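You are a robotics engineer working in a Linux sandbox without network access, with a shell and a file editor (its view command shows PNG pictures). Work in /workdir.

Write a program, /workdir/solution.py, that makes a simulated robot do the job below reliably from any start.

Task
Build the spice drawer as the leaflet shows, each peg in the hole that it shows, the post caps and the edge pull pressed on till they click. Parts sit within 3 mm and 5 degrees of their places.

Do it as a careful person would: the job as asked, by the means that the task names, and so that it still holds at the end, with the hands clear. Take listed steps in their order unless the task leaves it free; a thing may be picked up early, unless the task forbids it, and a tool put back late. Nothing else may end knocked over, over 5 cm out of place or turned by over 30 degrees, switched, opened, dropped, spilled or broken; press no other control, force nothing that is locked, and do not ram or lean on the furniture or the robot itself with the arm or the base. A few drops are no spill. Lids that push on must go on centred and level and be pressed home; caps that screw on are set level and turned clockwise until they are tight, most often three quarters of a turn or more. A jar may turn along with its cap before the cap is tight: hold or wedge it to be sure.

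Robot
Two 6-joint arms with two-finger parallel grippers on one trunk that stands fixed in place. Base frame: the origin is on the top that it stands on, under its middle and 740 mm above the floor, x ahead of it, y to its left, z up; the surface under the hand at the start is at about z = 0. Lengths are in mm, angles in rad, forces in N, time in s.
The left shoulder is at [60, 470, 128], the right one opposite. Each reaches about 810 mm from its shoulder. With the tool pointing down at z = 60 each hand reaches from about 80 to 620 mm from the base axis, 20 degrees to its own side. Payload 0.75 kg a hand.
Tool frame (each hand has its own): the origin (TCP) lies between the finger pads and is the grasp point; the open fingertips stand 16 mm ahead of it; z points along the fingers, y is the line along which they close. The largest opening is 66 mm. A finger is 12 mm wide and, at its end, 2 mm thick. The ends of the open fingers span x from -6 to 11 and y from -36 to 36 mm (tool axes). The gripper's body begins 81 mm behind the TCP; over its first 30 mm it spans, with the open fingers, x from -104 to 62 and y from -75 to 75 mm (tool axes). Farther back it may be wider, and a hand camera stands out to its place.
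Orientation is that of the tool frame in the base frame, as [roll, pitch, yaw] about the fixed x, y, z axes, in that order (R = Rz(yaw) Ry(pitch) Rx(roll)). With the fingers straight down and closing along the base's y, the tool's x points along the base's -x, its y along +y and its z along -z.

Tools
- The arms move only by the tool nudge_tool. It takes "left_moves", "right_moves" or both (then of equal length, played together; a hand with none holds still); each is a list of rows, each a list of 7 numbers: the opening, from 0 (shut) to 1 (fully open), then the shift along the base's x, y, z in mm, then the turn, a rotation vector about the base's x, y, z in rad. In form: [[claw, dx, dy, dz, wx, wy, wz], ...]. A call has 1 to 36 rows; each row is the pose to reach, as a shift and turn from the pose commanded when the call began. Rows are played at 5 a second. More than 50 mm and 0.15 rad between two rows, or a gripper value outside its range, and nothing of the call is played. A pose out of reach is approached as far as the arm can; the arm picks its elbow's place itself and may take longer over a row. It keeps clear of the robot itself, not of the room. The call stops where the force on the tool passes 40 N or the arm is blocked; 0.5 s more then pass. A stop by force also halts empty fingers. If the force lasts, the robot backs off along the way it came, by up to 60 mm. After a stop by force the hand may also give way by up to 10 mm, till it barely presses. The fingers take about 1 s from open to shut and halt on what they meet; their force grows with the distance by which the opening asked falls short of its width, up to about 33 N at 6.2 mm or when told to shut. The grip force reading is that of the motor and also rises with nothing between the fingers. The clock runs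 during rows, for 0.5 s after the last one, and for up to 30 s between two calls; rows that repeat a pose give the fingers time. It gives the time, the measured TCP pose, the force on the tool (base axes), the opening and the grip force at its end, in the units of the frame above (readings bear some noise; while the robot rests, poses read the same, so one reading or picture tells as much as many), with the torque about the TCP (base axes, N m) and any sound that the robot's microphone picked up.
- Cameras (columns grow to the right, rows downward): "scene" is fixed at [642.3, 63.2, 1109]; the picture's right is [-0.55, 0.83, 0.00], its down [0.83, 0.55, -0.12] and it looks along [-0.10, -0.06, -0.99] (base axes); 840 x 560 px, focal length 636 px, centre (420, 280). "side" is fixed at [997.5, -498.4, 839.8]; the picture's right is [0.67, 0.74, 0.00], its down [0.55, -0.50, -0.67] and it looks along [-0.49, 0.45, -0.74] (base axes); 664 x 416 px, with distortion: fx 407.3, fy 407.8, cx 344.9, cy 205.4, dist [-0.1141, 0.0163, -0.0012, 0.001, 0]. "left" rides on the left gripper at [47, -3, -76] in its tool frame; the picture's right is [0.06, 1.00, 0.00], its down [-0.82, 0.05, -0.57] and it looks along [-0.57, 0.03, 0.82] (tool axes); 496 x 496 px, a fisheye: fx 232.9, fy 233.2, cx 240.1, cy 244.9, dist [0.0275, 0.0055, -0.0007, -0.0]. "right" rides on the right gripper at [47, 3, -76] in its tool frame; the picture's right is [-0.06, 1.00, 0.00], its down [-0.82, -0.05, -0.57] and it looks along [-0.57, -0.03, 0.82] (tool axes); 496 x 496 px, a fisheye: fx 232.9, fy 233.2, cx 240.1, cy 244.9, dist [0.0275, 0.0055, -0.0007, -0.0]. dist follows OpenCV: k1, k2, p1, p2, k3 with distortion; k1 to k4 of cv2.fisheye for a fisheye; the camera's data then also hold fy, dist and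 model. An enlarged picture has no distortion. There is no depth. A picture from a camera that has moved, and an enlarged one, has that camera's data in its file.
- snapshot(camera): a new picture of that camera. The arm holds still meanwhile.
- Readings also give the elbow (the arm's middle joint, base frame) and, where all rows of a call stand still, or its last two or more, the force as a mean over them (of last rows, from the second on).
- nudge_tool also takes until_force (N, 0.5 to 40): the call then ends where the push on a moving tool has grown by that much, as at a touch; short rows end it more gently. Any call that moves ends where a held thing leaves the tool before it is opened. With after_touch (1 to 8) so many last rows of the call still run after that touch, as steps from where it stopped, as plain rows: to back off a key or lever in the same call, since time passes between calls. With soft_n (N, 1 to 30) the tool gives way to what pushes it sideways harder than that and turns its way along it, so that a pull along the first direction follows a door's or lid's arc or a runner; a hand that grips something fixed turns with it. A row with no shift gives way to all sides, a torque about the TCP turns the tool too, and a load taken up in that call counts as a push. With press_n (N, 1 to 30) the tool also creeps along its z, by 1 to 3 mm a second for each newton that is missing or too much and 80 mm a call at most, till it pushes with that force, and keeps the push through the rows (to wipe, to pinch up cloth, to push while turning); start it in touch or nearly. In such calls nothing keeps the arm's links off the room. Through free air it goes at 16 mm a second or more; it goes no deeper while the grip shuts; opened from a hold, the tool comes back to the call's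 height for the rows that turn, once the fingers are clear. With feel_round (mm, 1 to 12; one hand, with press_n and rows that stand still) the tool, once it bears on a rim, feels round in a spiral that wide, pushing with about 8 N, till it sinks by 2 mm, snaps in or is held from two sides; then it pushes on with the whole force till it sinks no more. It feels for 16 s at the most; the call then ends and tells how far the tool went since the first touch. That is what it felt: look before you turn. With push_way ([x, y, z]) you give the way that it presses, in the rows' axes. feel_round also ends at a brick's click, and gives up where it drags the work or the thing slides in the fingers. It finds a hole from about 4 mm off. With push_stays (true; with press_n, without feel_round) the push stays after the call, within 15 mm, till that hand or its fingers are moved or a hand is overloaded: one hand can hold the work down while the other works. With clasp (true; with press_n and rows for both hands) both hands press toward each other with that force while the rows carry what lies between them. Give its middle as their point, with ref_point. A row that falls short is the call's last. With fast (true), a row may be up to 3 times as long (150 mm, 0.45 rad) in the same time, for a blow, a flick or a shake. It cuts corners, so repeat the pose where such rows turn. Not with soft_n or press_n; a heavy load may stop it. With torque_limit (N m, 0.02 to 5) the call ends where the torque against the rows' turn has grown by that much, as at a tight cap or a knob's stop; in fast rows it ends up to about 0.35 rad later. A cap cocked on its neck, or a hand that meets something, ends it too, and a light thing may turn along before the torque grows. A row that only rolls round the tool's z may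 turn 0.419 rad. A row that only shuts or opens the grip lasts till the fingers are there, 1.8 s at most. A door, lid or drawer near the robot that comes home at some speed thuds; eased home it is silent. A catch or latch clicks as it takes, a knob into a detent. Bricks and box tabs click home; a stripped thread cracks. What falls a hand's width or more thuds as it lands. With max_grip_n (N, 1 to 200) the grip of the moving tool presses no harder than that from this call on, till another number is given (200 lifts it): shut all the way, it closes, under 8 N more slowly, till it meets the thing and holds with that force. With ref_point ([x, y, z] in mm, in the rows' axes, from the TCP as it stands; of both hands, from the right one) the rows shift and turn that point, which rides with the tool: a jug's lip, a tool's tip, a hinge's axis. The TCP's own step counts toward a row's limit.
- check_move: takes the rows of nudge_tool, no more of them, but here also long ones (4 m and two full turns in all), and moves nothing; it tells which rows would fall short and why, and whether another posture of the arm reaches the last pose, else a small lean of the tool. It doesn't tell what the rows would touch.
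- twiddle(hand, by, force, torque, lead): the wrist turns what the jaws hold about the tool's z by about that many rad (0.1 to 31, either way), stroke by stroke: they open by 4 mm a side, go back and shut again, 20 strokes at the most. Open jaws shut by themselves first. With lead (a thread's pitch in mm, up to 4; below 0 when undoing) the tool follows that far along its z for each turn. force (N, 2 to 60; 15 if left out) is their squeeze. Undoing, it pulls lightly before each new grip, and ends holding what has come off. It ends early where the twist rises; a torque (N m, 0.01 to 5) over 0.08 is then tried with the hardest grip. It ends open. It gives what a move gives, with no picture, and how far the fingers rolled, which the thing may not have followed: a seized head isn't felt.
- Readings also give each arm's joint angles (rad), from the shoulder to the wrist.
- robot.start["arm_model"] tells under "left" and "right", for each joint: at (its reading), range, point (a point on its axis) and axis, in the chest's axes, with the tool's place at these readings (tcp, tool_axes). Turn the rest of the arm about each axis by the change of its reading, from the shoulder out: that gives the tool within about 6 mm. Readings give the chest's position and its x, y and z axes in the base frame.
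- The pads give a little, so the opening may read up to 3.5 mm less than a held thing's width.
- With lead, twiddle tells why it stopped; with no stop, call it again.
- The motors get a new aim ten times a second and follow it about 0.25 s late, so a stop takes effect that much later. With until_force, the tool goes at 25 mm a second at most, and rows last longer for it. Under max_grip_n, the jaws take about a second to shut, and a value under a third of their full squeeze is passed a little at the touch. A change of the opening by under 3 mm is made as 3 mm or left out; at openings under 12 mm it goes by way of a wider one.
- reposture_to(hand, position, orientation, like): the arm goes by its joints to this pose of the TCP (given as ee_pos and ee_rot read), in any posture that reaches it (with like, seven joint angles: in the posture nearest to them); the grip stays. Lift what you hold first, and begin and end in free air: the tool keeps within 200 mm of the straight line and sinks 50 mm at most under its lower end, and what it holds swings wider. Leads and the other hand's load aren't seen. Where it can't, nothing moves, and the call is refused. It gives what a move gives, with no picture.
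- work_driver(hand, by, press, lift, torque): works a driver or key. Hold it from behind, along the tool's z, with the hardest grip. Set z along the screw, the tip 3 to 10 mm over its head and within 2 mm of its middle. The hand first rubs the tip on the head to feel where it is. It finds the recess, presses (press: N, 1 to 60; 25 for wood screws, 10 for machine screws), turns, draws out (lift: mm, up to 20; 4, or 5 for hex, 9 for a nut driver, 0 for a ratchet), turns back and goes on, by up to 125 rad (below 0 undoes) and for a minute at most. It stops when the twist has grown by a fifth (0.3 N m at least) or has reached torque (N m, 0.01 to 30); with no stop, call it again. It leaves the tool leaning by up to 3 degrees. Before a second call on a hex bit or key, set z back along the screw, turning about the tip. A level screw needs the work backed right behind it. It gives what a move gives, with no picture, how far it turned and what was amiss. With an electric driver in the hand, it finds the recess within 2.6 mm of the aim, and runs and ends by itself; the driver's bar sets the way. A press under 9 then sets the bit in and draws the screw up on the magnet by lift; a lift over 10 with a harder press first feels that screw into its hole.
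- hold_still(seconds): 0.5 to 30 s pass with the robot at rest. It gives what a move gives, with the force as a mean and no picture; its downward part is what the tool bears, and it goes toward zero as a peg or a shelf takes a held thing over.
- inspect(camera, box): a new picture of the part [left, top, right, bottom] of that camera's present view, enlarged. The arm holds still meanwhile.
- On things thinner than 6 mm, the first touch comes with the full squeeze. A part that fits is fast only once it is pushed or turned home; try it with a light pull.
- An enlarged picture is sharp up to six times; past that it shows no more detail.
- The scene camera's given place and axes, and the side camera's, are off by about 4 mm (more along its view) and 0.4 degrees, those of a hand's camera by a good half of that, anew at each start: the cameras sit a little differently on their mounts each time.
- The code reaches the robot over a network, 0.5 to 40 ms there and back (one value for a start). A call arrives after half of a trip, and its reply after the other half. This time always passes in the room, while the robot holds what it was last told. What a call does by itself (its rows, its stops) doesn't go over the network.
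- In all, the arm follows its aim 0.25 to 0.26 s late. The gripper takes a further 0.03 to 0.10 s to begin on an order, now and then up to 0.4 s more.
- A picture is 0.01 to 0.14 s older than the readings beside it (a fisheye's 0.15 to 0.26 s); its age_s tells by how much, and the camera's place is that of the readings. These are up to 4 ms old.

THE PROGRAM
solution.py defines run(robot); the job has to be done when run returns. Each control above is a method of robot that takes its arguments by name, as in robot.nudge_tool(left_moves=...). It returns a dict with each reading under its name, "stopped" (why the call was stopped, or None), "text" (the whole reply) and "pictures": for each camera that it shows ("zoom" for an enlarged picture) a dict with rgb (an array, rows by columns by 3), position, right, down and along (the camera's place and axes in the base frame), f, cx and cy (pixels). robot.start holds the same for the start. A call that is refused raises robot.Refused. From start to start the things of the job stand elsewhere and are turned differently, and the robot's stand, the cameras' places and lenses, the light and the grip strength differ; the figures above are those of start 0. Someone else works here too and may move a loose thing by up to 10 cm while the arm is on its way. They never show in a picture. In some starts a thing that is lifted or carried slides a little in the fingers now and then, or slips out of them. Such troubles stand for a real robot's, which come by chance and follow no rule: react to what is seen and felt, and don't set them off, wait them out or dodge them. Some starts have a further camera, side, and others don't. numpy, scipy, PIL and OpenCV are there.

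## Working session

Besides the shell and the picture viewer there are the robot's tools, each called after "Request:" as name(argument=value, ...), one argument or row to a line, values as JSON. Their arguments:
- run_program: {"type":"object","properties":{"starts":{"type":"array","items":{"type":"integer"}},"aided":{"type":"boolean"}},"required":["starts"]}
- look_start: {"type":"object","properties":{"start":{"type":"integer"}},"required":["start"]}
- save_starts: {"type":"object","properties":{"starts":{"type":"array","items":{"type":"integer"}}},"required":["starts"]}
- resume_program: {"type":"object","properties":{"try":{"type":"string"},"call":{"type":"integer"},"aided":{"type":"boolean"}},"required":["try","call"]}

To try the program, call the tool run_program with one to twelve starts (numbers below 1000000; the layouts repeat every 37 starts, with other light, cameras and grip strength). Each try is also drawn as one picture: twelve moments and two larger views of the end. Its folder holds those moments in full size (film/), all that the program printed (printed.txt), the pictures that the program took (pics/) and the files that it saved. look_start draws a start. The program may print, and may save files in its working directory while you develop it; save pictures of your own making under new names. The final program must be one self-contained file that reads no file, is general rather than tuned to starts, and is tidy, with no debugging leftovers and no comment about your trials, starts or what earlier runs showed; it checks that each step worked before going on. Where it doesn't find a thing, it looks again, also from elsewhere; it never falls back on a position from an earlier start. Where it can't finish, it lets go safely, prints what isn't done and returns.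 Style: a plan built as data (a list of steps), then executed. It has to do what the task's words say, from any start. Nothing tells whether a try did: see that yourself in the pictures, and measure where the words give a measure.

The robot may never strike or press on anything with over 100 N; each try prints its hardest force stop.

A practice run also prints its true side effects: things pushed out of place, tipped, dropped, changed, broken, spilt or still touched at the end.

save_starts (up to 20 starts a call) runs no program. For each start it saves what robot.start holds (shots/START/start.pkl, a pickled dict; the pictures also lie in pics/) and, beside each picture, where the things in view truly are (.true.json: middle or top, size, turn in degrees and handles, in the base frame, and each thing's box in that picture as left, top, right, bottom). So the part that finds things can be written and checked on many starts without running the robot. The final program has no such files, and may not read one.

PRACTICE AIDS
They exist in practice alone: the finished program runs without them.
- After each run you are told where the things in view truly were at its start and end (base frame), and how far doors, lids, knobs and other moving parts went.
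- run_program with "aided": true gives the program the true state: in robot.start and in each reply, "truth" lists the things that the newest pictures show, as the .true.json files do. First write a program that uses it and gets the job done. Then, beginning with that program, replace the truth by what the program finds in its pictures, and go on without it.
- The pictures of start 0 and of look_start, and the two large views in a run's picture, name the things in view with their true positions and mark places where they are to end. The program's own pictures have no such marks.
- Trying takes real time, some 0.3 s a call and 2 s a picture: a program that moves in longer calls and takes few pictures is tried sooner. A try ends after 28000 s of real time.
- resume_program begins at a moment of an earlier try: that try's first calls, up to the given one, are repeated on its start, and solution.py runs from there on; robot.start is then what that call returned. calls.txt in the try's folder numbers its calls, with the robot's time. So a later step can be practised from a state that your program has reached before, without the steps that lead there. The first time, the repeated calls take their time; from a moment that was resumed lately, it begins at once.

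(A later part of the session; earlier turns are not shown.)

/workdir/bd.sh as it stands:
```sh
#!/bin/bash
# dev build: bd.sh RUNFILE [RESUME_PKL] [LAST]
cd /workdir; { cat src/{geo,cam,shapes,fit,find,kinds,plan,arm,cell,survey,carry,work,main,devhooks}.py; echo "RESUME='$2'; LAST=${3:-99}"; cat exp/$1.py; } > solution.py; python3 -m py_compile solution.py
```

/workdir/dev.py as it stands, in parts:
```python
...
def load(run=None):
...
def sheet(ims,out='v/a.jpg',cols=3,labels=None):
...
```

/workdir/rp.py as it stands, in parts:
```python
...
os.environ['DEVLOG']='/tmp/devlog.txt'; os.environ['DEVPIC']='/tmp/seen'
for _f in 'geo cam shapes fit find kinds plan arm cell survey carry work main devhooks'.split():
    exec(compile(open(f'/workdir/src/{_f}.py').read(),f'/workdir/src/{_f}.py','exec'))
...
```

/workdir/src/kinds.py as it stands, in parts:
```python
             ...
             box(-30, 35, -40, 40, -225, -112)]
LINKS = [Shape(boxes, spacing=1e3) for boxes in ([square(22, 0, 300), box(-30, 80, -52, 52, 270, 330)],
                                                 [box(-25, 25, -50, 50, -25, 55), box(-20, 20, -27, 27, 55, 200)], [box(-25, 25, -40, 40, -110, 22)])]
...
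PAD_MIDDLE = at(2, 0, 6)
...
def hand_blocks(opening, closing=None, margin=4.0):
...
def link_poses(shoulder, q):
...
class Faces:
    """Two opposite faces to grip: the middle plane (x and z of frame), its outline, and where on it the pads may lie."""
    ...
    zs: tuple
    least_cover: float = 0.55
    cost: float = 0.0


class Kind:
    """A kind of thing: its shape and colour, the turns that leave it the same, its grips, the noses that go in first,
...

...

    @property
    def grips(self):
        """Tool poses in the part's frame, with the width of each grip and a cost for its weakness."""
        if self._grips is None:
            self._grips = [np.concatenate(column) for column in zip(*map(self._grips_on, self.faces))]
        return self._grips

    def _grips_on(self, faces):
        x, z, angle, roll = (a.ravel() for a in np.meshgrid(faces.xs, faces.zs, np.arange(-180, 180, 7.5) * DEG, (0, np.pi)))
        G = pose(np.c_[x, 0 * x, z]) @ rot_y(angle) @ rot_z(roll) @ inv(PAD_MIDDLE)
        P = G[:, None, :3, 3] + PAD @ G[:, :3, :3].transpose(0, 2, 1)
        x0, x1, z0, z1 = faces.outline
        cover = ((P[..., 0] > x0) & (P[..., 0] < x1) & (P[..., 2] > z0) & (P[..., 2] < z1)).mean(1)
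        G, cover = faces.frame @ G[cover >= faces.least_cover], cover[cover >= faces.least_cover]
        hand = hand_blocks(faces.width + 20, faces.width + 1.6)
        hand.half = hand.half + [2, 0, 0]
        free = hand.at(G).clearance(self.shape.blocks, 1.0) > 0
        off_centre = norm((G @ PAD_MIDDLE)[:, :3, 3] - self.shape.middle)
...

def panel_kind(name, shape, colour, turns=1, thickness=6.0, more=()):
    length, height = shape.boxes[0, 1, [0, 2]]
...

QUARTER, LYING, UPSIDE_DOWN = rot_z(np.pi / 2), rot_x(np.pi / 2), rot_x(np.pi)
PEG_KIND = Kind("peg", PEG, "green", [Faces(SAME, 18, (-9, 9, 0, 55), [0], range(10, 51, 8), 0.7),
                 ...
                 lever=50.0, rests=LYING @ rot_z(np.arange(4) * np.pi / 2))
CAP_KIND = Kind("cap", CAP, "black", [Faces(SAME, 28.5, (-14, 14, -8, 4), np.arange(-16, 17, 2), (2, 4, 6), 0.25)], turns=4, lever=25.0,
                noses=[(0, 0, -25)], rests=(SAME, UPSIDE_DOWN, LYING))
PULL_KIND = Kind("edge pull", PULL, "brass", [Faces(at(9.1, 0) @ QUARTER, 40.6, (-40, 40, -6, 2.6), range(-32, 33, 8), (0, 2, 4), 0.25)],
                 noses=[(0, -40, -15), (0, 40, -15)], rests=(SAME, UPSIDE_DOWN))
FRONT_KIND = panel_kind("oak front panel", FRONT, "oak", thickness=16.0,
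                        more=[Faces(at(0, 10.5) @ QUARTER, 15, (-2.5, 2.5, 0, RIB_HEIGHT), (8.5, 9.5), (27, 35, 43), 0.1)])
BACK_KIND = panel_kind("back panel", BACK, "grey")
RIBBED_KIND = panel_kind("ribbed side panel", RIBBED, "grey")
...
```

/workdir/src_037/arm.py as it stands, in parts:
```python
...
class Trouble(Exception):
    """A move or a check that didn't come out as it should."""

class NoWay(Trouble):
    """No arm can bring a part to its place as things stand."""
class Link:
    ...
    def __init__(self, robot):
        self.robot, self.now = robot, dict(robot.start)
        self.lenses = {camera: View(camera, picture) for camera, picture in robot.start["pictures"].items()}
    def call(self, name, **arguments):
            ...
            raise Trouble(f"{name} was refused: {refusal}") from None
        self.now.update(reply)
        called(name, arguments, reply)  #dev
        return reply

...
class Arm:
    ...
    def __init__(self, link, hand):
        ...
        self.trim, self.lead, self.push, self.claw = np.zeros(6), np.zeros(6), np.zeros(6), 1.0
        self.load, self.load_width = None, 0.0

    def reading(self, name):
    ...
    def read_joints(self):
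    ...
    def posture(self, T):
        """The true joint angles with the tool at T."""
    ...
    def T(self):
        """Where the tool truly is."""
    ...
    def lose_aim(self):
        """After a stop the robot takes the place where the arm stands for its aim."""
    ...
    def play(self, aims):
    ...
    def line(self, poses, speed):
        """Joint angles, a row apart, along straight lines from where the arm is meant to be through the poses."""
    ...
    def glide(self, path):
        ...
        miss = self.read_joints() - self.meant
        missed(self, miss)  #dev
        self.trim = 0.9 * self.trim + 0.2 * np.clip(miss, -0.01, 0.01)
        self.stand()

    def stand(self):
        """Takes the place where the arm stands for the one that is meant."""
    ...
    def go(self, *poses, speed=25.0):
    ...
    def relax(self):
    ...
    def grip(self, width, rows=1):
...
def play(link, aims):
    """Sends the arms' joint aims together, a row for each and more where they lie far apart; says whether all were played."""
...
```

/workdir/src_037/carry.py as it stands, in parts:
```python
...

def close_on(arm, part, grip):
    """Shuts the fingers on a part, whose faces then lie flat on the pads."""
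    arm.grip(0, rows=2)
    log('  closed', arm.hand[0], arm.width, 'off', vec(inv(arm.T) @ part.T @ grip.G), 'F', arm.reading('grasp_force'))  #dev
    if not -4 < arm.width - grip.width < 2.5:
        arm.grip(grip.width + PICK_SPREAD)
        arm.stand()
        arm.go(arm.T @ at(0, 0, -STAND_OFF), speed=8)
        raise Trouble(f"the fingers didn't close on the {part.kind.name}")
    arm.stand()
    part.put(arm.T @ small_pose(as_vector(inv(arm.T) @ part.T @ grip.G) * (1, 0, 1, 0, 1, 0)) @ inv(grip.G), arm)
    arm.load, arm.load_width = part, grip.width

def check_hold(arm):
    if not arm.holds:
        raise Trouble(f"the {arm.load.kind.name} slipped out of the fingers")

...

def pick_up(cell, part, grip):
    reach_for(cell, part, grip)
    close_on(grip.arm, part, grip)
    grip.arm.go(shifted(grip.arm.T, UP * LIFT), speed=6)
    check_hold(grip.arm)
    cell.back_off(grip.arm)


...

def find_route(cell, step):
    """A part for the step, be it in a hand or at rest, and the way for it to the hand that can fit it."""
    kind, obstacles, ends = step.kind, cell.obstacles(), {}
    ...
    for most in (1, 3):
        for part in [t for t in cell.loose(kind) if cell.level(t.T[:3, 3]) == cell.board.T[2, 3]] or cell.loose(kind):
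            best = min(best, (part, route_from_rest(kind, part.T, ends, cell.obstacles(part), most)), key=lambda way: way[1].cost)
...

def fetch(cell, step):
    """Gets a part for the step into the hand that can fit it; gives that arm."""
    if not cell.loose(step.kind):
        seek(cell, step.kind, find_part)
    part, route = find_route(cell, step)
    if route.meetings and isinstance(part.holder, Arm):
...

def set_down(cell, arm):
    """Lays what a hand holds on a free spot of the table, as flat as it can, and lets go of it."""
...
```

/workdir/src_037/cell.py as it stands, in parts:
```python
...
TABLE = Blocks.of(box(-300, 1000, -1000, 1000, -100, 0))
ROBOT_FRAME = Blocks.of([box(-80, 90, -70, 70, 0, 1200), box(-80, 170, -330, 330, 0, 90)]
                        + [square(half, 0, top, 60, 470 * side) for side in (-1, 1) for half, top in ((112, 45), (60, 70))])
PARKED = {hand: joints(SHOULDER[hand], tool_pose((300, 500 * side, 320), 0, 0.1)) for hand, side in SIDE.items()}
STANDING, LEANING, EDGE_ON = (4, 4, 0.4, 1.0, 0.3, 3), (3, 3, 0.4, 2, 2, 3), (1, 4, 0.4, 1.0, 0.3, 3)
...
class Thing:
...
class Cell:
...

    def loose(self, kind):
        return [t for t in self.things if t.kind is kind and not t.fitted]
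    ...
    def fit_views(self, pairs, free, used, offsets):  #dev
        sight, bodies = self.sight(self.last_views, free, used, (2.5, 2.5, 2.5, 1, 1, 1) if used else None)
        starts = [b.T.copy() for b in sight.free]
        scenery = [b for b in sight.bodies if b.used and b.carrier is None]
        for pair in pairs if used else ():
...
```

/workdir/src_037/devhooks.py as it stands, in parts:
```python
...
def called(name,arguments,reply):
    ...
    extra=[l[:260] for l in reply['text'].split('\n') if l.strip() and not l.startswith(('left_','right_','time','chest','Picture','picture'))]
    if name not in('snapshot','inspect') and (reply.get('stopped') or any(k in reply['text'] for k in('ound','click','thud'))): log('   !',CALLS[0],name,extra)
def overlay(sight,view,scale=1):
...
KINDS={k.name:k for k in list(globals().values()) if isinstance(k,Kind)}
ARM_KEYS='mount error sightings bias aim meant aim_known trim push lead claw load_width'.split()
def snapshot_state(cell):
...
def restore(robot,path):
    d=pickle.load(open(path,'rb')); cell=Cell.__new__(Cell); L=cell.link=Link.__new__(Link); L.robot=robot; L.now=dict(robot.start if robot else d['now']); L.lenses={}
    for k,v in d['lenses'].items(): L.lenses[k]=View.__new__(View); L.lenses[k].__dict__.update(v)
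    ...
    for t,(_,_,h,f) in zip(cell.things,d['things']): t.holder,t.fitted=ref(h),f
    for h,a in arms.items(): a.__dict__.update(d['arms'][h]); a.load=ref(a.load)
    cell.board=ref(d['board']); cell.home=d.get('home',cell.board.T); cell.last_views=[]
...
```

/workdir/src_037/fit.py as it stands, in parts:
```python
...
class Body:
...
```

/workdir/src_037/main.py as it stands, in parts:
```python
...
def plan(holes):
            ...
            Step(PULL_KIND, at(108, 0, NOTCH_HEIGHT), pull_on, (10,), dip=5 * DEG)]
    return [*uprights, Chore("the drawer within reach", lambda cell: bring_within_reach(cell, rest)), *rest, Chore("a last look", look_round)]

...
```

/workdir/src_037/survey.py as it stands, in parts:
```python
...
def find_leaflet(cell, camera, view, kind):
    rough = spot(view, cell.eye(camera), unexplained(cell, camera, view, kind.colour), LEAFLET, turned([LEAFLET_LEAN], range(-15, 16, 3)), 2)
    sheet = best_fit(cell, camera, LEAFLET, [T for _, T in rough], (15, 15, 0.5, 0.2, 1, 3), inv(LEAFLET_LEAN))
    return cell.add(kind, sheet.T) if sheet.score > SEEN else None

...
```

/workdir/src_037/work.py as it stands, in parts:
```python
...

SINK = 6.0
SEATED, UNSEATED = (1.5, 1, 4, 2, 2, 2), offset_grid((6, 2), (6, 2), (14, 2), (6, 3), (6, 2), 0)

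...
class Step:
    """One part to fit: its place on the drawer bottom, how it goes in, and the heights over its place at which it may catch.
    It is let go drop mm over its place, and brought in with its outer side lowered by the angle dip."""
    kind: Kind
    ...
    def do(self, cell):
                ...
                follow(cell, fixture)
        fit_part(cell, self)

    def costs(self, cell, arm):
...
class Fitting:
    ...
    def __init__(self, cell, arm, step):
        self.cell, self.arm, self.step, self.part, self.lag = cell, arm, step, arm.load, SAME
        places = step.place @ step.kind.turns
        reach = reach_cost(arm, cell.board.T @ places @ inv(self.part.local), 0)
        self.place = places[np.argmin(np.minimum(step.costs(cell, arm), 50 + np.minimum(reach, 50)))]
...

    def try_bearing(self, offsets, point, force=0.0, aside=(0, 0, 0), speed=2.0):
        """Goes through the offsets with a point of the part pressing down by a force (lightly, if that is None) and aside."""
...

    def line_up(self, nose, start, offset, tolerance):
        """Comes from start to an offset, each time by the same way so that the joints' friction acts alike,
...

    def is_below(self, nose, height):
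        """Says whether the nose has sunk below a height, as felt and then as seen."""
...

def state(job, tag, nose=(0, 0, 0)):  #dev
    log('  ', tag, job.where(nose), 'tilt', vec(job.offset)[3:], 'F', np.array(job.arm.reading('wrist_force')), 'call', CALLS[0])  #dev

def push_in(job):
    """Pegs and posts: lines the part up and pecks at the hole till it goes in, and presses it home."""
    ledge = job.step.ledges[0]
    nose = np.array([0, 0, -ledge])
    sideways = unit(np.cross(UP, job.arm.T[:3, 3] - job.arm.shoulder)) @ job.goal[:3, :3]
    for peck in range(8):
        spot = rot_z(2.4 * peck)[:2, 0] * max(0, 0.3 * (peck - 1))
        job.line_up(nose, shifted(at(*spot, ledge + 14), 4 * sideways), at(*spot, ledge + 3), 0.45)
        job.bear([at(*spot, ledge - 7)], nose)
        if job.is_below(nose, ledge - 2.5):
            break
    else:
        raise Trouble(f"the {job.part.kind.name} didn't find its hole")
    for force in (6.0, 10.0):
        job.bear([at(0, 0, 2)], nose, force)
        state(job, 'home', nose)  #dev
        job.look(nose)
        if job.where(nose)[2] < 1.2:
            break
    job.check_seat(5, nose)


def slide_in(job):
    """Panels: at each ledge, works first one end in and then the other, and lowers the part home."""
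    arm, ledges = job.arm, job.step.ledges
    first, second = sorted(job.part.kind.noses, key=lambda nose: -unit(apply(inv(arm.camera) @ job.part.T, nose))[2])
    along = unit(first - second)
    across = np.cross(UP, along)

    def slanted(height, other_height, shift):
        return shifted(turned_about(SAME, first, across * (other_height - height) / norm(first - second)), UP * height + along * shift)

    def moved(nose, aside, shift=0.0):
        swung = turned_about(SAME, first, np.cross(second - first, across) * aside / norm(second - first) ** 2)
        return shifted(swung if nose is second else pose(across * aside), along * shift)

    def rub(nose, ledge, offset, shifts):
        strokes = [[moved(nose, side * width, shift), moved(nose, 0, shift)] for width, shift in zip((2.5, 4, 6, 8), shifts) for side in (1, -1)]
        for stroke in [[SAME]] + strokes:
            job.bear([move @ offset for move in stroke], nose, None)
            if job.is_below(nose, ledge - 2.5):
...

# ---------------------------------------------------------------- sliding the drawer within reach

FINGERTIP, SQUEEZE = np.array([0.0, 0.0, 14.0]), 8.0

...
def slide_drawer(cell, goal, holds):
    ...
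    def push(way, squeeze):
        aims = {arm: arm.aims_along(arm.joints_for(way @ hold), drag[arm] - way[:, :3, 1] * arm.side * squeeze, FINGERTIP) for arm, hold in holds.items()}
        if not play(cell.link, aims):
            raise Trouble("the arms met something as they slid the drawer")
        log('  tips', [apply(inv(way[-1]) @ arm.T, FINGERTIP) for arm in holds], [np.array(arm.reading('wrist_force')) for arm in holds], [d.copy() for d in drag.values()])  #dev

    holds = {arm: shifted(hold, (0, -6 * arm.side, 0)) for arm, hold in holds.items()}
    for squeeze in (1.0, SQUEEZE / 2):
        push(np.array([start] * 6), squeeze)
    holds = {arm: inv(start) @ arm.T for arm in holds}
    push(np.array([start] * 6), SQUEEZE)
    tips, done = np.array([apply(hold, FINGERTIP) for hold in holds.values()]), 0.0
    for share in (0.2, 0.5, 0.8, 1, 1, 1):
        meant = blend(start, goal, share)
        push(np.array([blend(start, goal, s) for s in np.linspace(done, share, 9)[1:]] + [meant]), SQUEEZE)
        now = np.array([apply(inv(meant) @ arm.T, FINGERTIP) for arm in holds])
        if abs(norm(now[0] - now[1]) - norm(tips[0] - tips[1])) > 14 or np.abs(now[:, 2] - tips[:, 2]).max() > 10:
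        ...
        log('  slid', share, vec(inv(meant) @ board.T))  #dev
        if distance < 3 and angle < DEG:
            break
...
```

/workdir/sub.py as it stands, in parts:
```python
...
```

```bash
cd /workdir && cat > t1.py <<'E'
from rp import *
cell,extra=restore(None,sorted(glob.glob('runs/038_start59/cp_11.pkl'))[0]); arm=cell.arms[1]
part,route=find_route(cell,plan(extra['holes'])[11]); T=part.T@route.grips[0].G; print(T[:3,3],arm.posture(T),route.cost, arm.error[:6]/DEG)
L=cell.arms[0]
for half,top in ((60,170),(50,160),(45,150)):
    print(half,top,'59:',[float(hand_blocks(36).at(shifted(T,(d,0,0))).clearance(Blocks.of(square(half,0,top,60,-470)),99).round()) for d in (0,20,40)],
      [float(hand_blocks(66).at(tool_pose((x,y,25),-0.8,0.1)).clearance(Blocks.of(square(half,0,top,60,470)),99).round()) for x,y in ((200,470),(170,470),(60,330),(100,300),(175,350))])
for d in (0,20,40):
    X=shifted(T,(d,0,0)); print(hand_blocks(36).at(X).clearance(LINKS[0].blocks.at(link_poses(arm.shoulder,arm.posture(X))[0]),99))
for x,y in ((200,470),(170,470),(60,330),(100,300),(175,350)):
    X=tool_pose((x,y,25),-0.8,0.1); print(L.posture(X),hand_blocks(36).at(X).clearance(LINKS[0].blocks.at(link_poses(L.shoulder,L.posture(X))[0]),99))
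E
./py t1.py; cat exp/probe.py | head -30; grep -B3 -A3 "TROUBLE" runs/038_start59/log.txt | cut -c1-250 | head -20
```

```text
[ 216.8 -468.    64.8] [-0.6 -0.2  2.5  0.4  1.3  0.5] 1.2928253120703457 [-0.8  0.1 -0.4  2.1  1.4 -0.4]
60 170 59: [26.0, 46.0, 66.0] [-10.0, -40.0, -9.0, 20.0, 3.0]
50 160 59: [36.0, 56.0, 76.0] [0.0, -30.0, 0.0, 30.0, 17.0]
45 150 59: [41.0, 61.0, 81.0] [4.0, -25.0, 5.0, 37.0, 24.0]
63
80
98
[ 0.2 -0.6  2.8 -0.1  0.9  1.1] 15
[ 0.3 -0.8  2.9 -0.1  1.   1.1] -3
[-1.8 -0.6  2.8  0.1  0.8 -1.1] 20
[-1.5 -0.4  2.7  0.1  0.8 -0.7] 57
[-0.8 -0.5  2.8  0.   0.8 -0. ] 52
def extra(text): return [l[:500] for l in text.split('\n') if l.strip() and not l.startswith(('left_','right_','time','chest','Picture','picture'))]
def run(robot):
    cell=Cell(robot); clear_the_view(cell); l,r=cell.arms
    log([k for k in cell.link.now])
    def ask(arm,*Ts):
        rows=arm.rows([joints(arm.base,T) for T in Ts])
        try: rep=robot.check_move(**{arm.hand+'_moves':rows}); return extra(rep['text']),{k:v for k,v in rep.items() if k not in('text','pictures') and not k.startswith(('left','right','chest'))}
        except robot.Refused as e: return str(e)
    l.grip(30); r.grip(30)
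    for x,y in [(175,171),(140,171),(100,171),(60,200),(140,100),(100,300),(175,350),(200,470),(170,470),(60,330)]:
        T=tool_pose((x,y,25),-.8,0.1)
        log(x,y,joints(l.base,T),ask(l,shifted(T,UP*150),T))
    pickle.dump(0,open('x.pkl','wb'))
    P=np.load('/workdir/exp/probe.npy') if os.path.exists('/workdir/exp/probe.npy') else PROBE
    for T in np.array(P):
        log(T[:3,3],joints(r.base,T),ask(r,T@at(0,0,-80),T))
    T=shifted(np.array(P[0]),UP*0)
    r.swing(joints(r.base,shifted(T,UP*130)))
    for dz in (100,70,50,40):
        aim=joints(r.base,shifted(T,UP*dz)); rep=robot.nudge_tool(right_moves=r.rows([aim])); r.aim=aim; cell.link.now.update(rep)
        log(dz,r.read_pose()[:3,3]-T[:3,3],rep['stopped'],extra(rep['text']))

PROBE=[[[-0.2586, 0.9432, 0.2084, 204.2998], [0.7504, 0.3321, -0.5716, -444.8041], [-0.6083, 0.0086, -0.7936, 64.2102], [0.0, 0.0, 0.0, 1.0]], [[-0.2586, 0.9432, 0.2084, 214.2998], [0.7504, 0.3321, -0.5716, -444.8041], [-0.6083, 0.0086, -0.7936, 64.2102], [0.0, 0.0, 0.0, 1.0]], [[-0.2586, 0.9432, 0.2084, 224.2998], [0.7504, 0.3321, -0.5716, -444.8041], [-0.6083, 0.0086, -0.7936, 64.2102], [0.0, 0.0, 0.0, 1.0]], [[-0.2586, 0.9432, 0.2084, 234.2998], [0.7504, 0.3321, -0.5716, -444.8041], [-0.6083, 0.0086, -0.7936, 64.2102], [0.0, 0.0, 0.0, 1.0]], [[-0.2586, 0.9432, 0.2084, 254.2998], [0.7504, 0.3321, -0.5716, -444.8041], [-0.6083, 0.0086, -0.7936, 64.2102], [0.0, 0.0, 0.0, 1.0]], [[-0.2586, 0.9432, 0.2084, 284.2998], [0.7504, 0.3321, -0.5716, -444.8041], [-0.6083, 0.0086, -0.7936, 64.2102], [0.0, 0.0, 0.0, 1.0]]]
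 route 1.3 [ 204.5 -428.1    1.1] [('r', array([-39.7,   0. ,  65.3]), 'h0 p0.65 r1')]
  #140 hand r drawer 0.29/2 oak 0.84/477 [ 0.2  0.3 -0.  -0.2  0.1 -0. ] err[ 4.9 -0.9  1.1] camr [ 0.2  1.  -1.6  0.5 -0.3  0.2]
  ribs oak front panel [-10.2  13.4]
TROUBLE the oak front panel stands the other way round call 671
  #141 fit scene 0.81/1332 [453.1 -67.2  22.    0.   -0.   -9.2]
  follow drawer bottom 0.81 [ 0. -0.  0.  0. -0. -0.] from home [-10.    2.5   0.    0.   -0.   -9.7]
  #142 fit scene 0.83/2086 [ 484.9 -386.6    9.    -0.    -0.    -0.2]
--
   miss r [-0.7 27.1 40.6] [ 136.  -79. -123.  103.  239.  -26.]
  closed r 0.0 off [ 3.8  0.8 25.1 -0.2  1.3  0.5] F 25.0
   miss r [-1.2 30.  41.3] [  88.   18. -164.   26.  177.   12.]
TROUBLE the fingers didn't close on the oak front panel call 698
   miss r [-0.2 30.4 43.8] [  46.   82. -210.  -17.  147.   -7.]
   miss r [-23.1 257.3 -84.4] [1445.  192.   94. -499.  408. 2561.]
  #151 fit scene 0.82/1332 [453.1 -67.2  22.    0.   -0.   -9.2]
--
  follow drawer bottom 0.81 [ 0. -0.  0.  0. -0. -0.] from home [-10.    2.5   0.    0.   -0.   -9.7]
 route 6.0 [ 203.2 -428.8    1. ] [('r', array([20.3,  0. , 65.3]), 'h0 p0.65 r0')]
  travel r [ 1.  -0.5  2.5 -0.5  1.6  2.4] vias 0 short inf [30.  26.1]
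TROUBLE no clear way for the right arm call 711
```

View /workdir/start0/pics/000_side.png

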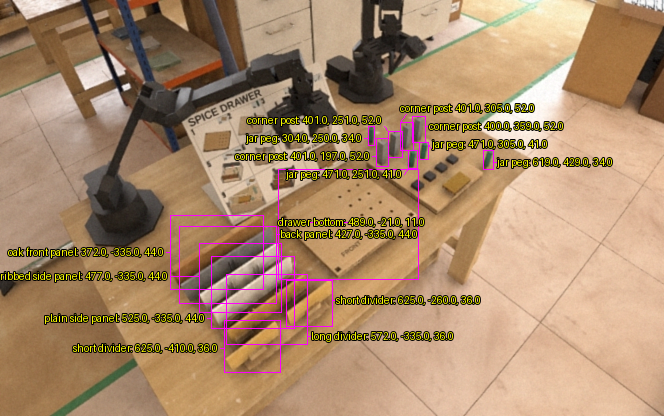

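```bash
cd /workdir && cat > e1.py <<'E'
from sub import *
# ---- kinds
sub('kinds','[square(22, 0, 300), box(-30, 80','[square(22, 170, 300), box(-30, 80')
sub('kinds','''    least_cover: float = 0.55
    cost: float = 0.0
''','''    least_cover: float = 0.55
    cost: float = 0.0
    margin: float = 4.0
''')
sub('kinds','''        hand = hand_blocks(faces.width + 20, faces.width + 1.6)
        hand.half = hand.half + [2, 0, 0]
''','''        hand = hand_blocks(faces.width + 20, faces.width + 1.6)
        hand.half = hand.half + np.multiply(faces.margin, (1, 0, 1))
''')
sub('kinds','''    def _grips_on(self, faces):''','''    def shun(self, G):
        """Makes the grips that are like one that failed cost more."""
        grips, _, cost = self.grips
        D = inv(self.turns @ G)[:, None] @ grips
        cost += 1.5 * np.exp(-(norm(D[..., :3, 3]) / 20) ** 2 - (4 - np.einsum("...ii", D)) / 0.3 ** 2).max(0)

    def _grips_on(self, faces):''')
cut('kinds','def panel_kind','QUARTER, LYING','''def panel_kind(name, shape, colour, turns=1, lever=60.0):
    """A panel is held by its faces; one that lies flat, by a pair of ribs or, if it is low enough, by its edges."""
    length, half, height = shape.boxes[0, 1]
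    xs = np.arange(-8 * ((length - 14) // 8), length - 13, 8)
    faces = [Faces(SAME, 2 * half, (-length, length, 0, height), xs[(np.abs(xs) < 50) | (xs % 16 == 0)], (height - 20, height - 13, height - 7, 12))]
    for x in [b[1, 0] + 3.5 for b in shape.boxes if b[1, 2] == RIB_HEIGHT][::2]:
        faces.append(Faces(at(x, half + 2.5) @ QUARTER, 15, (-2.5, 2.5, 0, RIB_HEIGHT), (8.5, 9.5), (27, 35, 43), 0.1, 1.0, 0.5))
    if height < 56:
        faces.append(Faces(at(0, 0, height / 2) @ LYING, height, (-length, length, -3, 3), (-24, 0, 24), (-9, 9), 0.1, 2.0, 0.5))
    return Kind(name, shape, colour, faces, turns, lever, [(-length, 0, 0), (length, 0, 0)], (SAME, LYING, inv(LYING)))


''')
cut('kinds','CAP_KIND = ','PULL_KIND = ','''CAP_KIND = Kind("cap", CAP, "black", [Faces(SAME, 28.5, (-14, 14, -8, 4), range(-9, 10, 3), (-2, 3, 5.5), 0.25),
                                      Faces(SAME, 28.5, (-14, 14, -8, 4), (-14, -12, 12, 14), (-2, 1), 0.33, 1.0)],
                turns=4, lever=12.0, noses=[(0, 0, -25)], rests=(SAME, UPSIDE_DOWN, LYING))
''')
cut('kinds','FRONT_KIND = ','BACK_KIND = ','''FRONT_KIND = panel_kind("oak front panel", FRONT, "oak", lever=40.0)
''')
# ---- arm
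sub('arm','self.robot, self.now = robot, dict(robot.start)','self.robot, self.now, self.clicks = robot, dict(robot.start), 0')
sub('arm','''        self.now.update(reply)
''','''        self.now.update(reply)
        self.clicks += sum(line.startswith("heard") and ("snap" in line or "click" in line) for line in reply["text"].splitlines())
''')
sub('arm','''class NoWay(Trouble):''','''class Snag(Trouble):
    """A part that is still in the hand hasn't gone into its place."""


class NoWay(Trouble):''')
sub('arm','''        missed(self, miss)  #dev
''','''        missed(self, miss)  #dev
        if norm((jacobian(self.meant) @ miss)[:3]) > 18:
            self.lose_aim()
            raise Trouble(f"the {self.hand} arm fell short")
''')
# ---- cell
cut('cell','ROBOT_FRAME = ','PARKED = ','''ROBOT_FRAME = Blocks.of([box(-80, 90, -70, 70, 0, 1200)] + [square(half, 0, top, 60, 470 * side) for side in (-1, 1) for half, top in ((112, 45), (68, 175))])
''')
sub('cell','''        starts = [b.T.copy() for b in sight.free]
''','''        biases = {bodies[arm.hand]: arm.bias for arm in self.arms if arm.hand in bodies}
        starts = [inv(biases.get(b, SAME)) @ b.T for b in sight.free]
''')
sub('cell','''    def loose(self, kind):''','''    def on_board(self, part):
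        return self.level(part.T[:3, 3]) == self.board.T[2, 3]

    def loose(self, kind):''')
sub('survey','(15, 15, 0.5, 0.2, 1, 3), inv(LEAFLET_LEAN))','(15, 15, 3, 1, 2, 3), inv(LEAFLET_LEAN))')
sub('survey','return cell.add(kind, sheet.T) if sheet.score > SEEN else None','return cell.add(kind, sheet.T) if sheet.score > GONE else None')
sub('devhooks',"any(k in reply['text'] for k in('ound','click','thud'))): log('   !',CALLS[0],name,extra)","any(k in reply['text'] for k in('heard','short'))): log('   !',CALLS[0],name,[e for e in extra if 'joints allow' not in e])")
sub('devhooks',"L.robot=robot;","L.robot=robot; L.clicks=0;")
E
./py e1.py; cat > t1.py <<'E'
from rp import *
import time
for k in KINDS.values():
    if k.faces:
        t=time.time(); G,w,c=k.grips; print(k.name,len(G),{float(x):(int((w==x).sum()),round(float(c[w==x].min()),1)) for x in np.unique(w)},'%.1fs'%(time.time()-t))
E
./py t1.py
```

```text
peg 938 {18.0: (938, 0.0)} 0.0s
post 2076 {22.0: (2076, 0.0)} 0.1s
cap 2517 {28.5: (2517, 0.0)} 0.0s
edge pull 2592 {40.6: (2592, 0.1)} 0.1s
oak front panel 2348 {15.0: (24, 2.4), 16.0: (2324, 0.5)} 0.2s
back panel 2322 {6.0: (2298, 0.2), 15.0: (24, 2.2)} 0.1s
ribbed side panel 1254 {6.0: (1206, 0.1), 15.0: (48, 2.6)} 0.2s
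plain side panel 3076 {6.0: (3076, 0.1)} 0.1s
long divider 1455 {6.0: (1083, 0.0), 15.0: (48, 2.5), 54.0: (324, 3.0)} 0.2s
short divider 3730 {6.0: (3374, 0.0), 54.0: (356, 3.0)} 0.0s
```

```bash
cd /workdir && cat > e1.py <<'E'
from sub import *
# ---- carry
sub('carry','''    arm.stand()
    part.put(arm.T @ small_pose(as_vector(inv(arm.T) @ part.T @ grip.G) * (1, 0, 1, 0, 1, 0)) @ inv(grip.G), arm)
    arm.load, arm.load_width = part, grip.width
''','''    arm.stand()
    part.put(part.T, arm)
    arm.load, arm.load_width, arm.grasp = part, grip.width, grip.G
    lay_on_pads(arm)
''')
sub('carry','''def close_on(arm, part, grip):
    """Shuts the fingers on a part, whose faces then lie flat on the pads."""
''','''def lay_on_pads(arm):
    """Takes the faces of what a hand holds to lie flat on the pads, wherever it has slid between them."""
    arm.load.local = small_pose(as_vector(arm.load.local @ arm.grasp) * (1, 0, 1, 0, 1, 0)) @ inv(arm.grasp)


def close_on(arm, part, grip):
''')
sub('carry','''        arm.grip(grip.width + PICK_SPREAD)
        arm.stand()
''','''        part.kind.shun(grip.G)
        arm.grip(grip.width + PICK_SPREAD)
        arm.stand()
''')
sub('carry','''def pick_up(cell, part, grip):
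    reach_for(cell, part, grip)
''','''def pick_up(cell, part, grip):
    try:
        reach_for(cell, part, grip)
    except Trouble:
        part.kind.shun(grip.G)
        raise
''')
sub('carry','''    check_hold(arm)
    bodies = cell.from_hands({arm: points, arm''','''    check_hold(arm)
    lay_on_pads(arm)
    bodies = cell.from_hands({arm: points, arm''')
sub('carry','''def find_route(cell, step):
    """A part for the step, be it in a hand or at rest, and the way for it to the hand that can fit it."""''','''def find_route(cell, step, parts):
    """The part in a hand, or else the best of these parts at rest, and the way for it to the hand that can do the step."""''')
sub('carry','[t for t in cell.loose(kind) if cell.level(t.T[:3, 3]) == cell.board.T[2, 3]] or cell.loose(kind):','parts:')
sub('carry','''def fetch(cell, step):
    """Gets a part for the step into the hand that can fit it; gives that arm."""
    if not cell.loose(step.kind):
        seek(cell, step.kind, find_part)
''','''def fetch(cell, step, parts):
    """Gets one of the parts into the hand that can do the step; gives that arm."""
''')
sub('carry','find_route(cell, step)\n','find_route(cell, step, parts)\n',0)
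cut('carry','def set_down(cell, arm):',None,'''def table_spots(cell, part, arm, rests):
    """Poses in which a part could rest on the table on an arm's side, and how far each is from all other things."""
    grid = np.meshgrid(np.arange(220, 621, 40), arm.side * np.arange(100, 501, 40), np.arange(-150, 181, 30) * DEG)
    x, y, yaw = (a.ravel() for a in grid)
    poses = np.concatenate([pose(np.c_[x, y, 0 * x]) @ rot_z(yaw) @ rest for rest in rests])
    poses[:, 2, 3] = -(poses[:, 2, :3] @ part.kind.shape.corners.T).min(1)
    others = Blocks.joined([ROBOT_FRAME] + [t.kind.shape.blocks.at(t.T) for t in cell.things if t is not part])
    return poses, part.kind.shape.blocks.at(poses).clearance(others, 70.0)


def set_down(cell, arm):
    """Lays what a hand holds on a free spot of the table, as flat as it can."""
    part = arm.load
    poses, room = table_spots(cell, part, arm, part.kind.rests + [pose(R=part.T[:3, :3])])
    cost = access_cost(arm, poses @ inv(part.local), arm.load_width, LIFT, RELEASE_SPREAD, cell.obstacles())
    put_down(cell, arm, poses[np.argmin(np.minimum(cost, 1e3) + 1e3 * (room < 15) - room / 30 + np.linspace(0, 5, len(poses)))])


def put_down(cell, arm, T):
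    tool = T @ inv(arm.load.local)
    cell.travel_near(arm, [shifted(tool, UP * height) for height in (60, LIFT)])
    check_hold(arm)
    arm.bear([shifted(tool, UP * 8)], np.zeros(3), np.zeros(3), speed=8)
    arm.bear([tool], -2 * UP, np.zeros(3), speed=3)
    release(cell, arm, T)


def release(cell, arm, T, holder=None):
    """Opens the fingers, as wide as there is room for, on a part that rests at T, and draws them back."""
    arm.relax()
    part, arm.load = arm.load, None
    part.put(T, holder)
    widths = np.minimum(66, arm.load_width + np.array([26, 20, 14, RELEASE_SPREAD]))
    way = arm.T @ np.array([at(0, 0, -share * STAND_OFF) for share in (0, 0.4, 1)])
    room = np.array([hand_blocks(width, arm.load_width).at(way).clearance(cell.obstacles(part), 4.0).min() for width in widths])
    arm.grip(widths[np.argmax(room > room[-1] - 0.5)], rows=2)
    arm.go(way[-1], speed=7)
''')
sub('arm','self.load, self.load_width = None, 0.0','self.load, self.load_width, self.grasp = None, 0.0, SAME')
sub('devhooks','claw load_width','claw load_width grasp')
sub('devhooks',"for h,a in arms.items(): a.__dict__","for h,a in arms.items(): a.grasp=SAME; a.__dict__")

# ---- work
sub('work','''    It is let go drop mm over its place, and brought in with its outer side lowered by the angle dip."""''','''    It is let go drop mm over its place; one that clicks on is brought in with its outer side lowered by the angle dip."""''')
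sub('work','''        fit_part(cell, self)
''','''        if not cell.loose(self.kind):
            seek(cell, self.kind, find_part)
        parts = cell.loose(self.kind)
        fit_part(cell, fetch(cell, self, [part for part in parts if cell.on_board(part)] or parts), self)
''')
sub('work','''arm, step, arm.load, SAME
''','''arm, step, arm.load, SAME
        self.snags, self.clicks = 0, cell.link.clicks
''')
cut('work','    def try_bearing(','    def line_up(','''    @property
    def clicked(self):
        return self.cell.link.clicks > self.clicks

    def try_bearing(self, offsets, point, force=0.0, aside=(0, 0, 0), speed=2.0):
        """Goes through the offsets with a point of the part pressing down by a force, and aside; says whether it came through."""
        point = apply(self.part.local, point)
        return self.arm.bear([self.tool(o) for o in offsets], self.goal[:3, :3] @ aside - UP * force, point, speed) and self.arm.holds

    def bear(self, *how, **more):
        if not self.try_bearing(*how, **more):
            check_hold(self.arm)
            raise Snag(f"the {self.part.kind.name} met with too much force")

''')
cut('work','    def is_below(','def state(','''    def peck(self, nose, ledge, offset, spots, aside, tolerance):
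        """Lines the nose up over one spot after another and sets it down, till it is felt and then seen to sink past the ledge.
        offset gives the part's offset for a spot and a height of the nose."""
        for spot in spots:
            self.line_up(nose, offset(spot + aside, ledge + 10), offset(spot, ledge + 3), tolerance)
            self.bear([offset(spot, ledge - 6)], nose)
            state(self, 'felt', nose)  #dev
            if self.where(nose)[2] < ledge - 2.5:
                self.look(nose)
                if self.where(nose)[2] < ledge - 2.5:
                    return
        raise Snag(f"the {self.part.kind.name} didn't find its way in")

    def check_seat(self, height, *points):
        for point in points:
            miss = self.where(point)
            if miss[2] > height or norm(miss[:2]) > 8 or self.offset[2, 2] < np.cos(10 * DEG):
                raise Snag(f"the {self.part.kind.name} didn't go home")

    def draw_out(self):
        """Sets the part straight where it is, so that it doesn't take its neighbours along, and lifts it clear."""
        self.arm.relax()
        self.look(np.zeros(3))
        self.lag = SAME
        heights = [max(self.where(nose)[2] for nose in self.part.kind.noses), self.step.ledges[0] + 14]
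        self.bear([at(0, 0, height) for height in (heights[0], max(heights))], np.zeros(3), speed=3)


''')
cut('work','def push_in(job):','# ---------------------------------------------------------------- sliding','''def push_in(job):
    """Pegs and posts: pecks at the hole till the part goes in, and presses it home."""
    ledge = job.step.ledges[0]
    nose = np.array([0, 0, -ledge])
    sideways = unit(np.cross(UP, job.arm.T[:3, 3] - job.arm.shoulder)) @ job.goal[:3, :3]
    spots = [rot_z(2.4 * k + job.snags)[:2, 0] * max(0, (0.3 + 0.15 * job.snags) * (k - 1)) for k in range(7)]
    job.peck(nose, ledge, lambda spot, height: at(*spot, height), spots, 4 * sideways[:2], 0.45)
    for force in (6.0, 10.0):
        job.bear([at(0, 0, 2)], nose, force)
        state(job, 'home', nose)  #dev
        job.look(nose)
        if job.where(nose)[2] < 1.2:
            break
    job.check_seat(5, nose)


def slide_in(job):
    """Panels: at each ledge, pecks in first the end that is nearer the fingers and then the other, and lowers the part home."""
    ledges, middle = job.step.ledges, apply(inv(job.part.local), (0, 0, 0))
    first, second = sorted(job.part.kind.noses, key=lambda nose: norm(nose - middle))
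    along, length = unit(first - second), norm(first - second)
    across = np.cross(UP, along)
    spots = np.array([0, 0, 1, -1, 2, -2, 3, -3]) * (0.7 + 0.2 * job.snags)

    def ends(aside, height, other_aside, other_height, shift):
        turning = (across * (other_height - height) - UP * (other_aside - aside)) / length
        return shifted(turned_about(SAME, first, turning), across * aside + UP * height + along * shift)

    for ledge, shift in zip(ledges, (2.5, 1.0)):
        job.peck(first, ledge, lambda spot, height: ends(spot, height, spot, ledge + 7, -shift), spots, 4, 0.6)
        job.bear([ends(0, ledge - 6, 0, ledge + 9, shift)], first)
        job.peck(second, ledge, lambda spot, height: ends(0, ledge - 7, spot, height, shift), spots, 4, 0.6)
        job.bear([at(0, 0, ledge - 11)], middle)
        job.look(first)
        job.check_seat(ledge - 5, first, second)
    height = ledges[-1] - 11
    while height > job.step.drop:
        height = max(height - 20, job.step.drop)
        job.bear([at(0, 0, height)], middle, speed=4)
        state(job, 'lower', first)  #dev
        job.check_seat(height + 12, middle)
    if not job.step.drop:
        job.bear([SAME], middle, 2.0)
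    job.look(first)
    job.check_seat(job.step.drop + 8, first, second)


def hook_over(job, nose, slant=SAME):
    """Dips a rim over the outer side of its seat, draws it in against that side, and levels it till the inner rim drops too."""
    ledge, out = job.step.ledges[0], job.outward

    def dipped(aside, height, share=1.0):
        return shifted(turned_about(SAME, nose, np.cross(UP, out) * job.step.dip * share) @ slant, out * aside + UP * height)

    job.arm.go(job.tool(dipped(0, ledge + 14, 0.5)), speed=8)
    job.look(nose)
    job.arm.go(job.tool(dipped(5, ledge + 6)), speed=3)
    state(job, 'near', nose)  #dev
    weight = 1.2 + job.snags
    job.bear([dipped(5, ledge)], nose, weight)
    state(job, 'down', nose)  #dev
    for pull in (2.0, 3.0):
        job.bear([dipped(-3, ledge)], nose, weight, -pull * out)
        state(job, 'drawn', nose)  #dev
        job.bear([dipped(-3, ledge, -0.2)], nose, weight + 0.3, -pull * out)
        state(job, 'level', nose)  #dev
        job.bear([dipped(0, ledge - 4, 0)], nose, weight + 0.8)
        state(job, 'back', nose)  #dev
        if job.where(nose)[2] > ledge - 3:
            job.look(nose)
        if job.where(nose)[2] < ledge - 3 or job.clicked:
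            return
        weight += 0.8
    raise Snag(f"the {job.part.kind.name} didn't slip over its seat")


def press_home(job):
    """Presses harder and harder, keeping the part centred, till it clicks or the fingers can do no more."""
    aside, middle = np.zeros(2), np.zeros(3)
    for force in range(4, 37, 4):
        if job.clicked or job.arm.reading("wrist_force")[2] > 28 or not job.try_bearing([at(*aside, 1)], middle, force):
            break
        aside -= 0.7 * job.where(middle)[:2]
        state(job, 'force %d' % force)  #dev
    job.arm.relax()
    if job.arm.holds and not job.clicked:
        job.look(middle)
        job.check_seat(5, middle)


def cap_on(job):
    hook_over(job, np.array([0, 0, -job.step.ledges[0]]))
    press_home(job)


def pull_on(job):
    """Sets the pull astride the front with one end low, slides that end against the end of the notch, and lowers the other."""
    along = np.array([0, 1, 0]) * np.sign((inv(job.goal) @ job.arm.T)[1, 2] + 1e-9) * -1
    end = 40 * along
    slant = shifted(turned_about(SAME, end, np.cross(UP, along) * 4 * DEG), -4 * along)
    hook_over(job, end - UP * job.step.ledges[0], slant)
    job.bear([slant], end, 2.0)
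    state(job, 'sunk', end)  #dev
    job.look(end)
    job.bear([shifted(slant, 6 * along)], end, 1.5, 1.5 * along)
    state(job, 'slid', end)  #dev
    job.bear([pose(2 * along)], np.zeros(3), 2.0, 1.0 * along)
    state(job, 'flat', end)  #dev
    job.look(end)
    press_home(job)


def press_down(cell, point, most):
    """Presses on a point of the drawer with shut fingertips, harder and harder up to a force, or till something clicks."""
    cell.park()
    heading, pitch, roll = (a.ravel() for a in np.meshgrid(np.arange(-180, 180, 10) * DEG, np.arange(0.2, 1.05, 0.1), (0, np.pi)))
    tips = np.c_[np.where(roll, -3.5, 7), 0 * roll, 16 + 0 * roll]
    tools = tool_pose(point, heading, pitch) @ rot_z(roll) @ pose(-tips)
    costs = {arm: access_cost(arm, shifted(tools, UP * 12), 0, 30, 0, cell.obstacles()) + 2 * pitch for arm in cell.arms}
    arm = min(costs, key=lambda arm: costs[arm].min())
    if np.isinf(costs[arm].min()):
        return
    tool, tip, clicks = tools[costs[arm].argmin()], tips[costs[arm].argmin()], cell.link.clicks
    arm.grip(0)
    cell.travel_near(arm, [shifted(tool, UP * height) for height in (60, 35)])
    cell.believe(cell.from_hands({arm: around(point, 60)}, {}, cell.drawer))
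    arrive(arm, shifted(tool, UP * 6), shifted(tool, UP * 20), 1.5)
    for force in np.arange(3, most + 1, 5):
        if cell.link.clicks > clicks or not arm.bear([tool], -UP * force, tip, speed=2):
            break
        log('   press', force, apply(arm.T, tip) - point, np.array(arm.reading('wrist_force')))  #dev
        tool = shifted(tool, -0.7 * (apply(arm.T, tip) - point) * (1, 1, 0))
    arm.relax()
    arm.go(shifted(arm.T, UP * 35), speed=6)
    arm.grip(66)


def top_of(part, T):
    """Where to press on a part at T: the middle of its top, or for a panel a point towards its higher end."""
    low, high = part.kind.shape.bounds
    reach = 0.6 * high[0] * np.sign(T[2, 0]) if part.kind.long else 0
    return apply(T, (reach, 0, high[2]))


def check_fit(cell, arm, part):
    """Looks how a part that has been let go sits, and presses it down if it stands proud;
    if it isn't in its place even then, it counts as loose again."""
    place = part.T
    points = np.vstack([part.corners, around(place[:3, 3], 35)])
    for pressed in (False, True):
        body = cell.from_hands({arm: points, arm.other: points}, {part: SEATED}, cell.drawer, UNSEATED)[part]
        miss = as_vector(inv(place) @ body.T)
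        log('  seat', part.kind.name, '%.2f/%d' % (body.score, body.count), vec(inv(place) @ body.T))  #dev
        if body.score < SEEN:
            cell.forget(part)
            break
        centred = norm(miss[:2]) < 4.5 and norm(miss[3:]) < 8 * DEG
        if centred and miss[2] < 2.8:
            return
        if pressed or not centred:
            part.put(body.T, cell.board)
            part.fitted = False
            break
        posts = {arm: arm.read_joints() for arm in cell.arms}
        press_down(cell, top_of(part, body.T), 13)
        cell.park()
        for watcher, post in posts.items():
            cell.travel(watcher, post)
    raise Trouble(f"the {part.kind.name} didn't stay in its place")


def fit_part(cell, arm, step):
    """Fits the part that a hand holds, starting afresh where it snags; lets go and checks how it sits."""
    job = Fitting(cell, arm, step)
    while True:
        try:
            step.how(job)
            break
        except Snag as snag:
            log('SNAG', snag, 'call', CALLS[0])  #dev
            job.snags += 1
            job.draw_out()
            if job.snags == 3 or np.isinf(step.costs(cell, arm).min()):
                raise snag
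    step.part, job.part.fitted = job.part, True
    release(cell, arm, job.goal, cell.board)
    check_fit(cell, arm, job.part)
    if step.dip and not job.clicked:
        press_down(cell, top_of(job.part, job.goal), 43)
    cell.park(arm.other, arm)


def share_caps(cell):
    """Passes caps across the bare drawer bottom till each hand has two on its own side of the table."""
    for _ in range(8):
        follow(cell, cell.board)
        caps = cell.loose(CAP_KIND)
        passing = [cap for cap in caps if cell.on_board(cap)]
        own = {arm: [cap for cap in caps if cap not in passing and cap.T[1, 3] * arm.side > 0] for arm in cell.arms}
        taker = min(own, key=lambda arm: len(own[arm]))
        if passing:
            poses, room = table_spots(cell, passing[0], taker, CAP_KIND.rests[:1])
            tools = [poses @ tool_pose((0, 0, 10), 0, pitch) for pitch in (0, 0.9)]
            parts, T = passing, poses[np.argmin(sum(np.minimum(reach_cost(taker, tool, LIFT), 20) for tool in tools) - room / 10)]
        elif len(own[taker.other]) > 2:
            parts, T = own[taker.other], cell.board.T @ at(-30, np.clip(apply(inv(cell.board.T), cell.board.T[:3, 3] * (1, 0, 1))[1], -90, 90), 8.1)
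        else:
            return
        step = Step(CAP_KIND, inv(cell.board.T) @ T, None, (18,))
        arm = fetch(cell, step, parts)
        put_down(cell, arm, T @ CAP_KIND.turns[step.costs(cell, arm).argmin()])
        cell.park()


''')
sub('work','SINK = 6.0\n','')
sub('work','FINGERTIP, SQUEEZE = np.array([0.0, 0.0, 14.0]), 8.0','FINGERTIP, SQUEEZE = np.array([0.0, 0.0, 14.0]), 6.5')
sub('work','''        if not play(cell.link, aims):
            raise Trouble("the arms met something as they slid the drawer")
        log('  tips', [apply(inv(way[-1]) @ arm.T, FINGERTIP) for arm in holds], [np.array(arm.reading('wrist_force')) for arm in holds], [d.copy() for d in drag.values()])  #dev
''','''        ran = play(cell.link, aims)
        log('  tips', [apply(inv(way[-1]) @ arm.T, FINGERTIP) for arm in holds], [np.array(arm.reading('wrist_force')) for arm in holds], [d.copy() for d in drag.values()])  #dev
        return ran
''')
sub('work','''        push(np.array([blend(start, goal, s) for s in np.linspace(done, share, 9)[1:]] + [meant]), SQUEEZE)
''','''        ran = push(np.array([blend(start, goal, s) for s in np.linspace(done, share, 9)[1:]] + [meant]), SQUEEZE)
''')
sub('work','if distance < 3 and angle < DEG:','if not ran or distance < 3 and angle < DEG:')
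sub('work','''    for squeeze in (1.0, SQUEEZE / 2):
        push(np.array([start] * 6), squeeze)
    holds = {arm: inv(start) @ arm.T for arm in holds}
    push(np.array([start] * 6), SQUEEZE)
''','''    for squeeze in (1.0, SQUEEZE / 2, SQUEEZE):
        if not push(np.array([start] * 6), squeeze):
            raise Trouble("the arms met something as they took hold of the drawer bottom")
        if squeeze == SQUEEZE / 2:
            holds = {arm: inv(start) @ arm.T for arm in holds}
''')
sub('main','''    return [*uprights, Chore("the drawer within reach", lambda cell: bring_within_reach(cell, rest)), *rest, Chore("a last look", look_round)]''',
'''    return [Chore("the caps laid out", share_caps), *uprights,
            Chore("the drawer within reach", lambda cell: bring_within_reach(cell, rest)), *rest, Chore("a last look", look_round)]''')
E
./py e1.py; ./bd.sh run "" 99; cat > t1.py <<'E'
from rp import *
import time
for f in sorted(glob.glob('runs/038*/cp_00.pkl')):
    cell,extra=restore(None,f); taker=cell.arms[1]; caps=cell.loose(CAP_KIND)
    T=cell.board.T @ at(-30, np.clip(apply(inv(cell.board.T), cell.board.T[:3, 3] * (1, 0, 1))[1], -90, 90), 8.1)
    part,route=find_route(cell,Step(CAP_KIND, inv(cell.board.T) @ T, None, (18,)),caps)
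    def sh(route): return '%.1f'%route.cost,*[(g.arm.hand[0],(g.G@PAD_MIDDLE)[:3,3].round().tolist(),'p%.2f'%(np.arccos(-g.G[2,2]))) for g in route.grips]
    out=[f[5:16],T[:2,3],*sh(route)]
    part.put(T)
    poses, room = table_spots(cell, part, taker, CAP_KIND.rests[:1])
    tools = [poses @ tool_pose((0, 0, 10), 0, pitch) for pitch in (0, 0.9)]
    i=np.argmin(sum(np.minimum(reach_cost(taker, tool, LIFT), 20) for tool in tools) - room / 10); T=poses[i]
    part,route=find_route(cell,Step(CAP_KIND, inv(cell.board.T) @ T, None, (18,)),[part])
    print(*out,'|',T[:2,3],round(yaw_of(T)/DEG),'%.0f'%room[i],*sh(route))
E
./py t1.py
```

```text
038_start53 [453.1   0.5] 4.9 ('l', [0.0, 0.0, 6.0], 'p0.65') | [ 260. -380.] 90 67 4.8 ('r', [0.0, 0.0, 6.0], 'p0.92')
038_start54 [446.8  -4.1] 4.9 ('l', [0.0, 0.0, 6.0], 'p0.92') | [ 260. -500.] -90 70 4.8 ('r', [0.0, 0.0, 6.0], 'p0.92')
038_start55 [451.6   0.9] 4.6 ('l', [0.0, 0.0, 6.0], 'p0.92') | [ 260. -500.] -90 62 4.9 ('r', [0.0, 0.0, 6.0], 'p0.65')
038_start57 [508.4   3.1] 4.6 ('l', [0.0, 0.0, 6.0], 'p0.92') | [ 220. -260.] 0 54 7.5 ('r', [-0.0, -3.0, 6.0], 'p0.65')
038_start58 [423.4   2.3] 4.5 ('l', [0.0, 0.0, 5.0], 'p1.05') | [ 220. -340.] 120 31 6.3 ('r', [-0.0, -3.0, 6.0], 'p0.26')
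038_start59 [432.5  -0.3] 4.9 ('l', [0.0, 0.0, 6.0], 'p0.65') | [ 260. -380.] 90 36 5.0 ('r', [0.0, 3.0, 5.0], 'p0.39')
038_start60 [447.1  -2.1] 4.9 ('l', [0.0, 0.0, 6.0], 'p0.92') | [ 220. -180.] 180 52 7.5 ('r', [-0.0, -6.0, 6.0], 'p0.65')
038_start61 [458.3  -3.1] 4.9 ('l', [0.0, 0.0, 6.0], 'p0.65') | [ 260. -380.] 90 70 4.8 ('r', [0.0, 0.0, 6.0], 'p0.92')
038_start62 [441.4   1.9] 4.9 ('l', [0.0, 0.0, 6.0], 'p0.65') | [ 220. -100.] 180 40 inf
038_start63 [510.5   1.9] 5.1 ('l', [0.0, 0.0, 6.0], 'p0.92') | [ 260. -340.] 120 70 7.7 ('r', [0.0, 0.0, 6.0], 'p0.52')
038_start64 [495.8   1.4] 5.2 ('l', [0.0, 0.0, 6.0], 'p0.79') | [ 220. -220.] -30 70 7.4 ('r', [0.0, 0.0, 6.0], 'p0.65')
```

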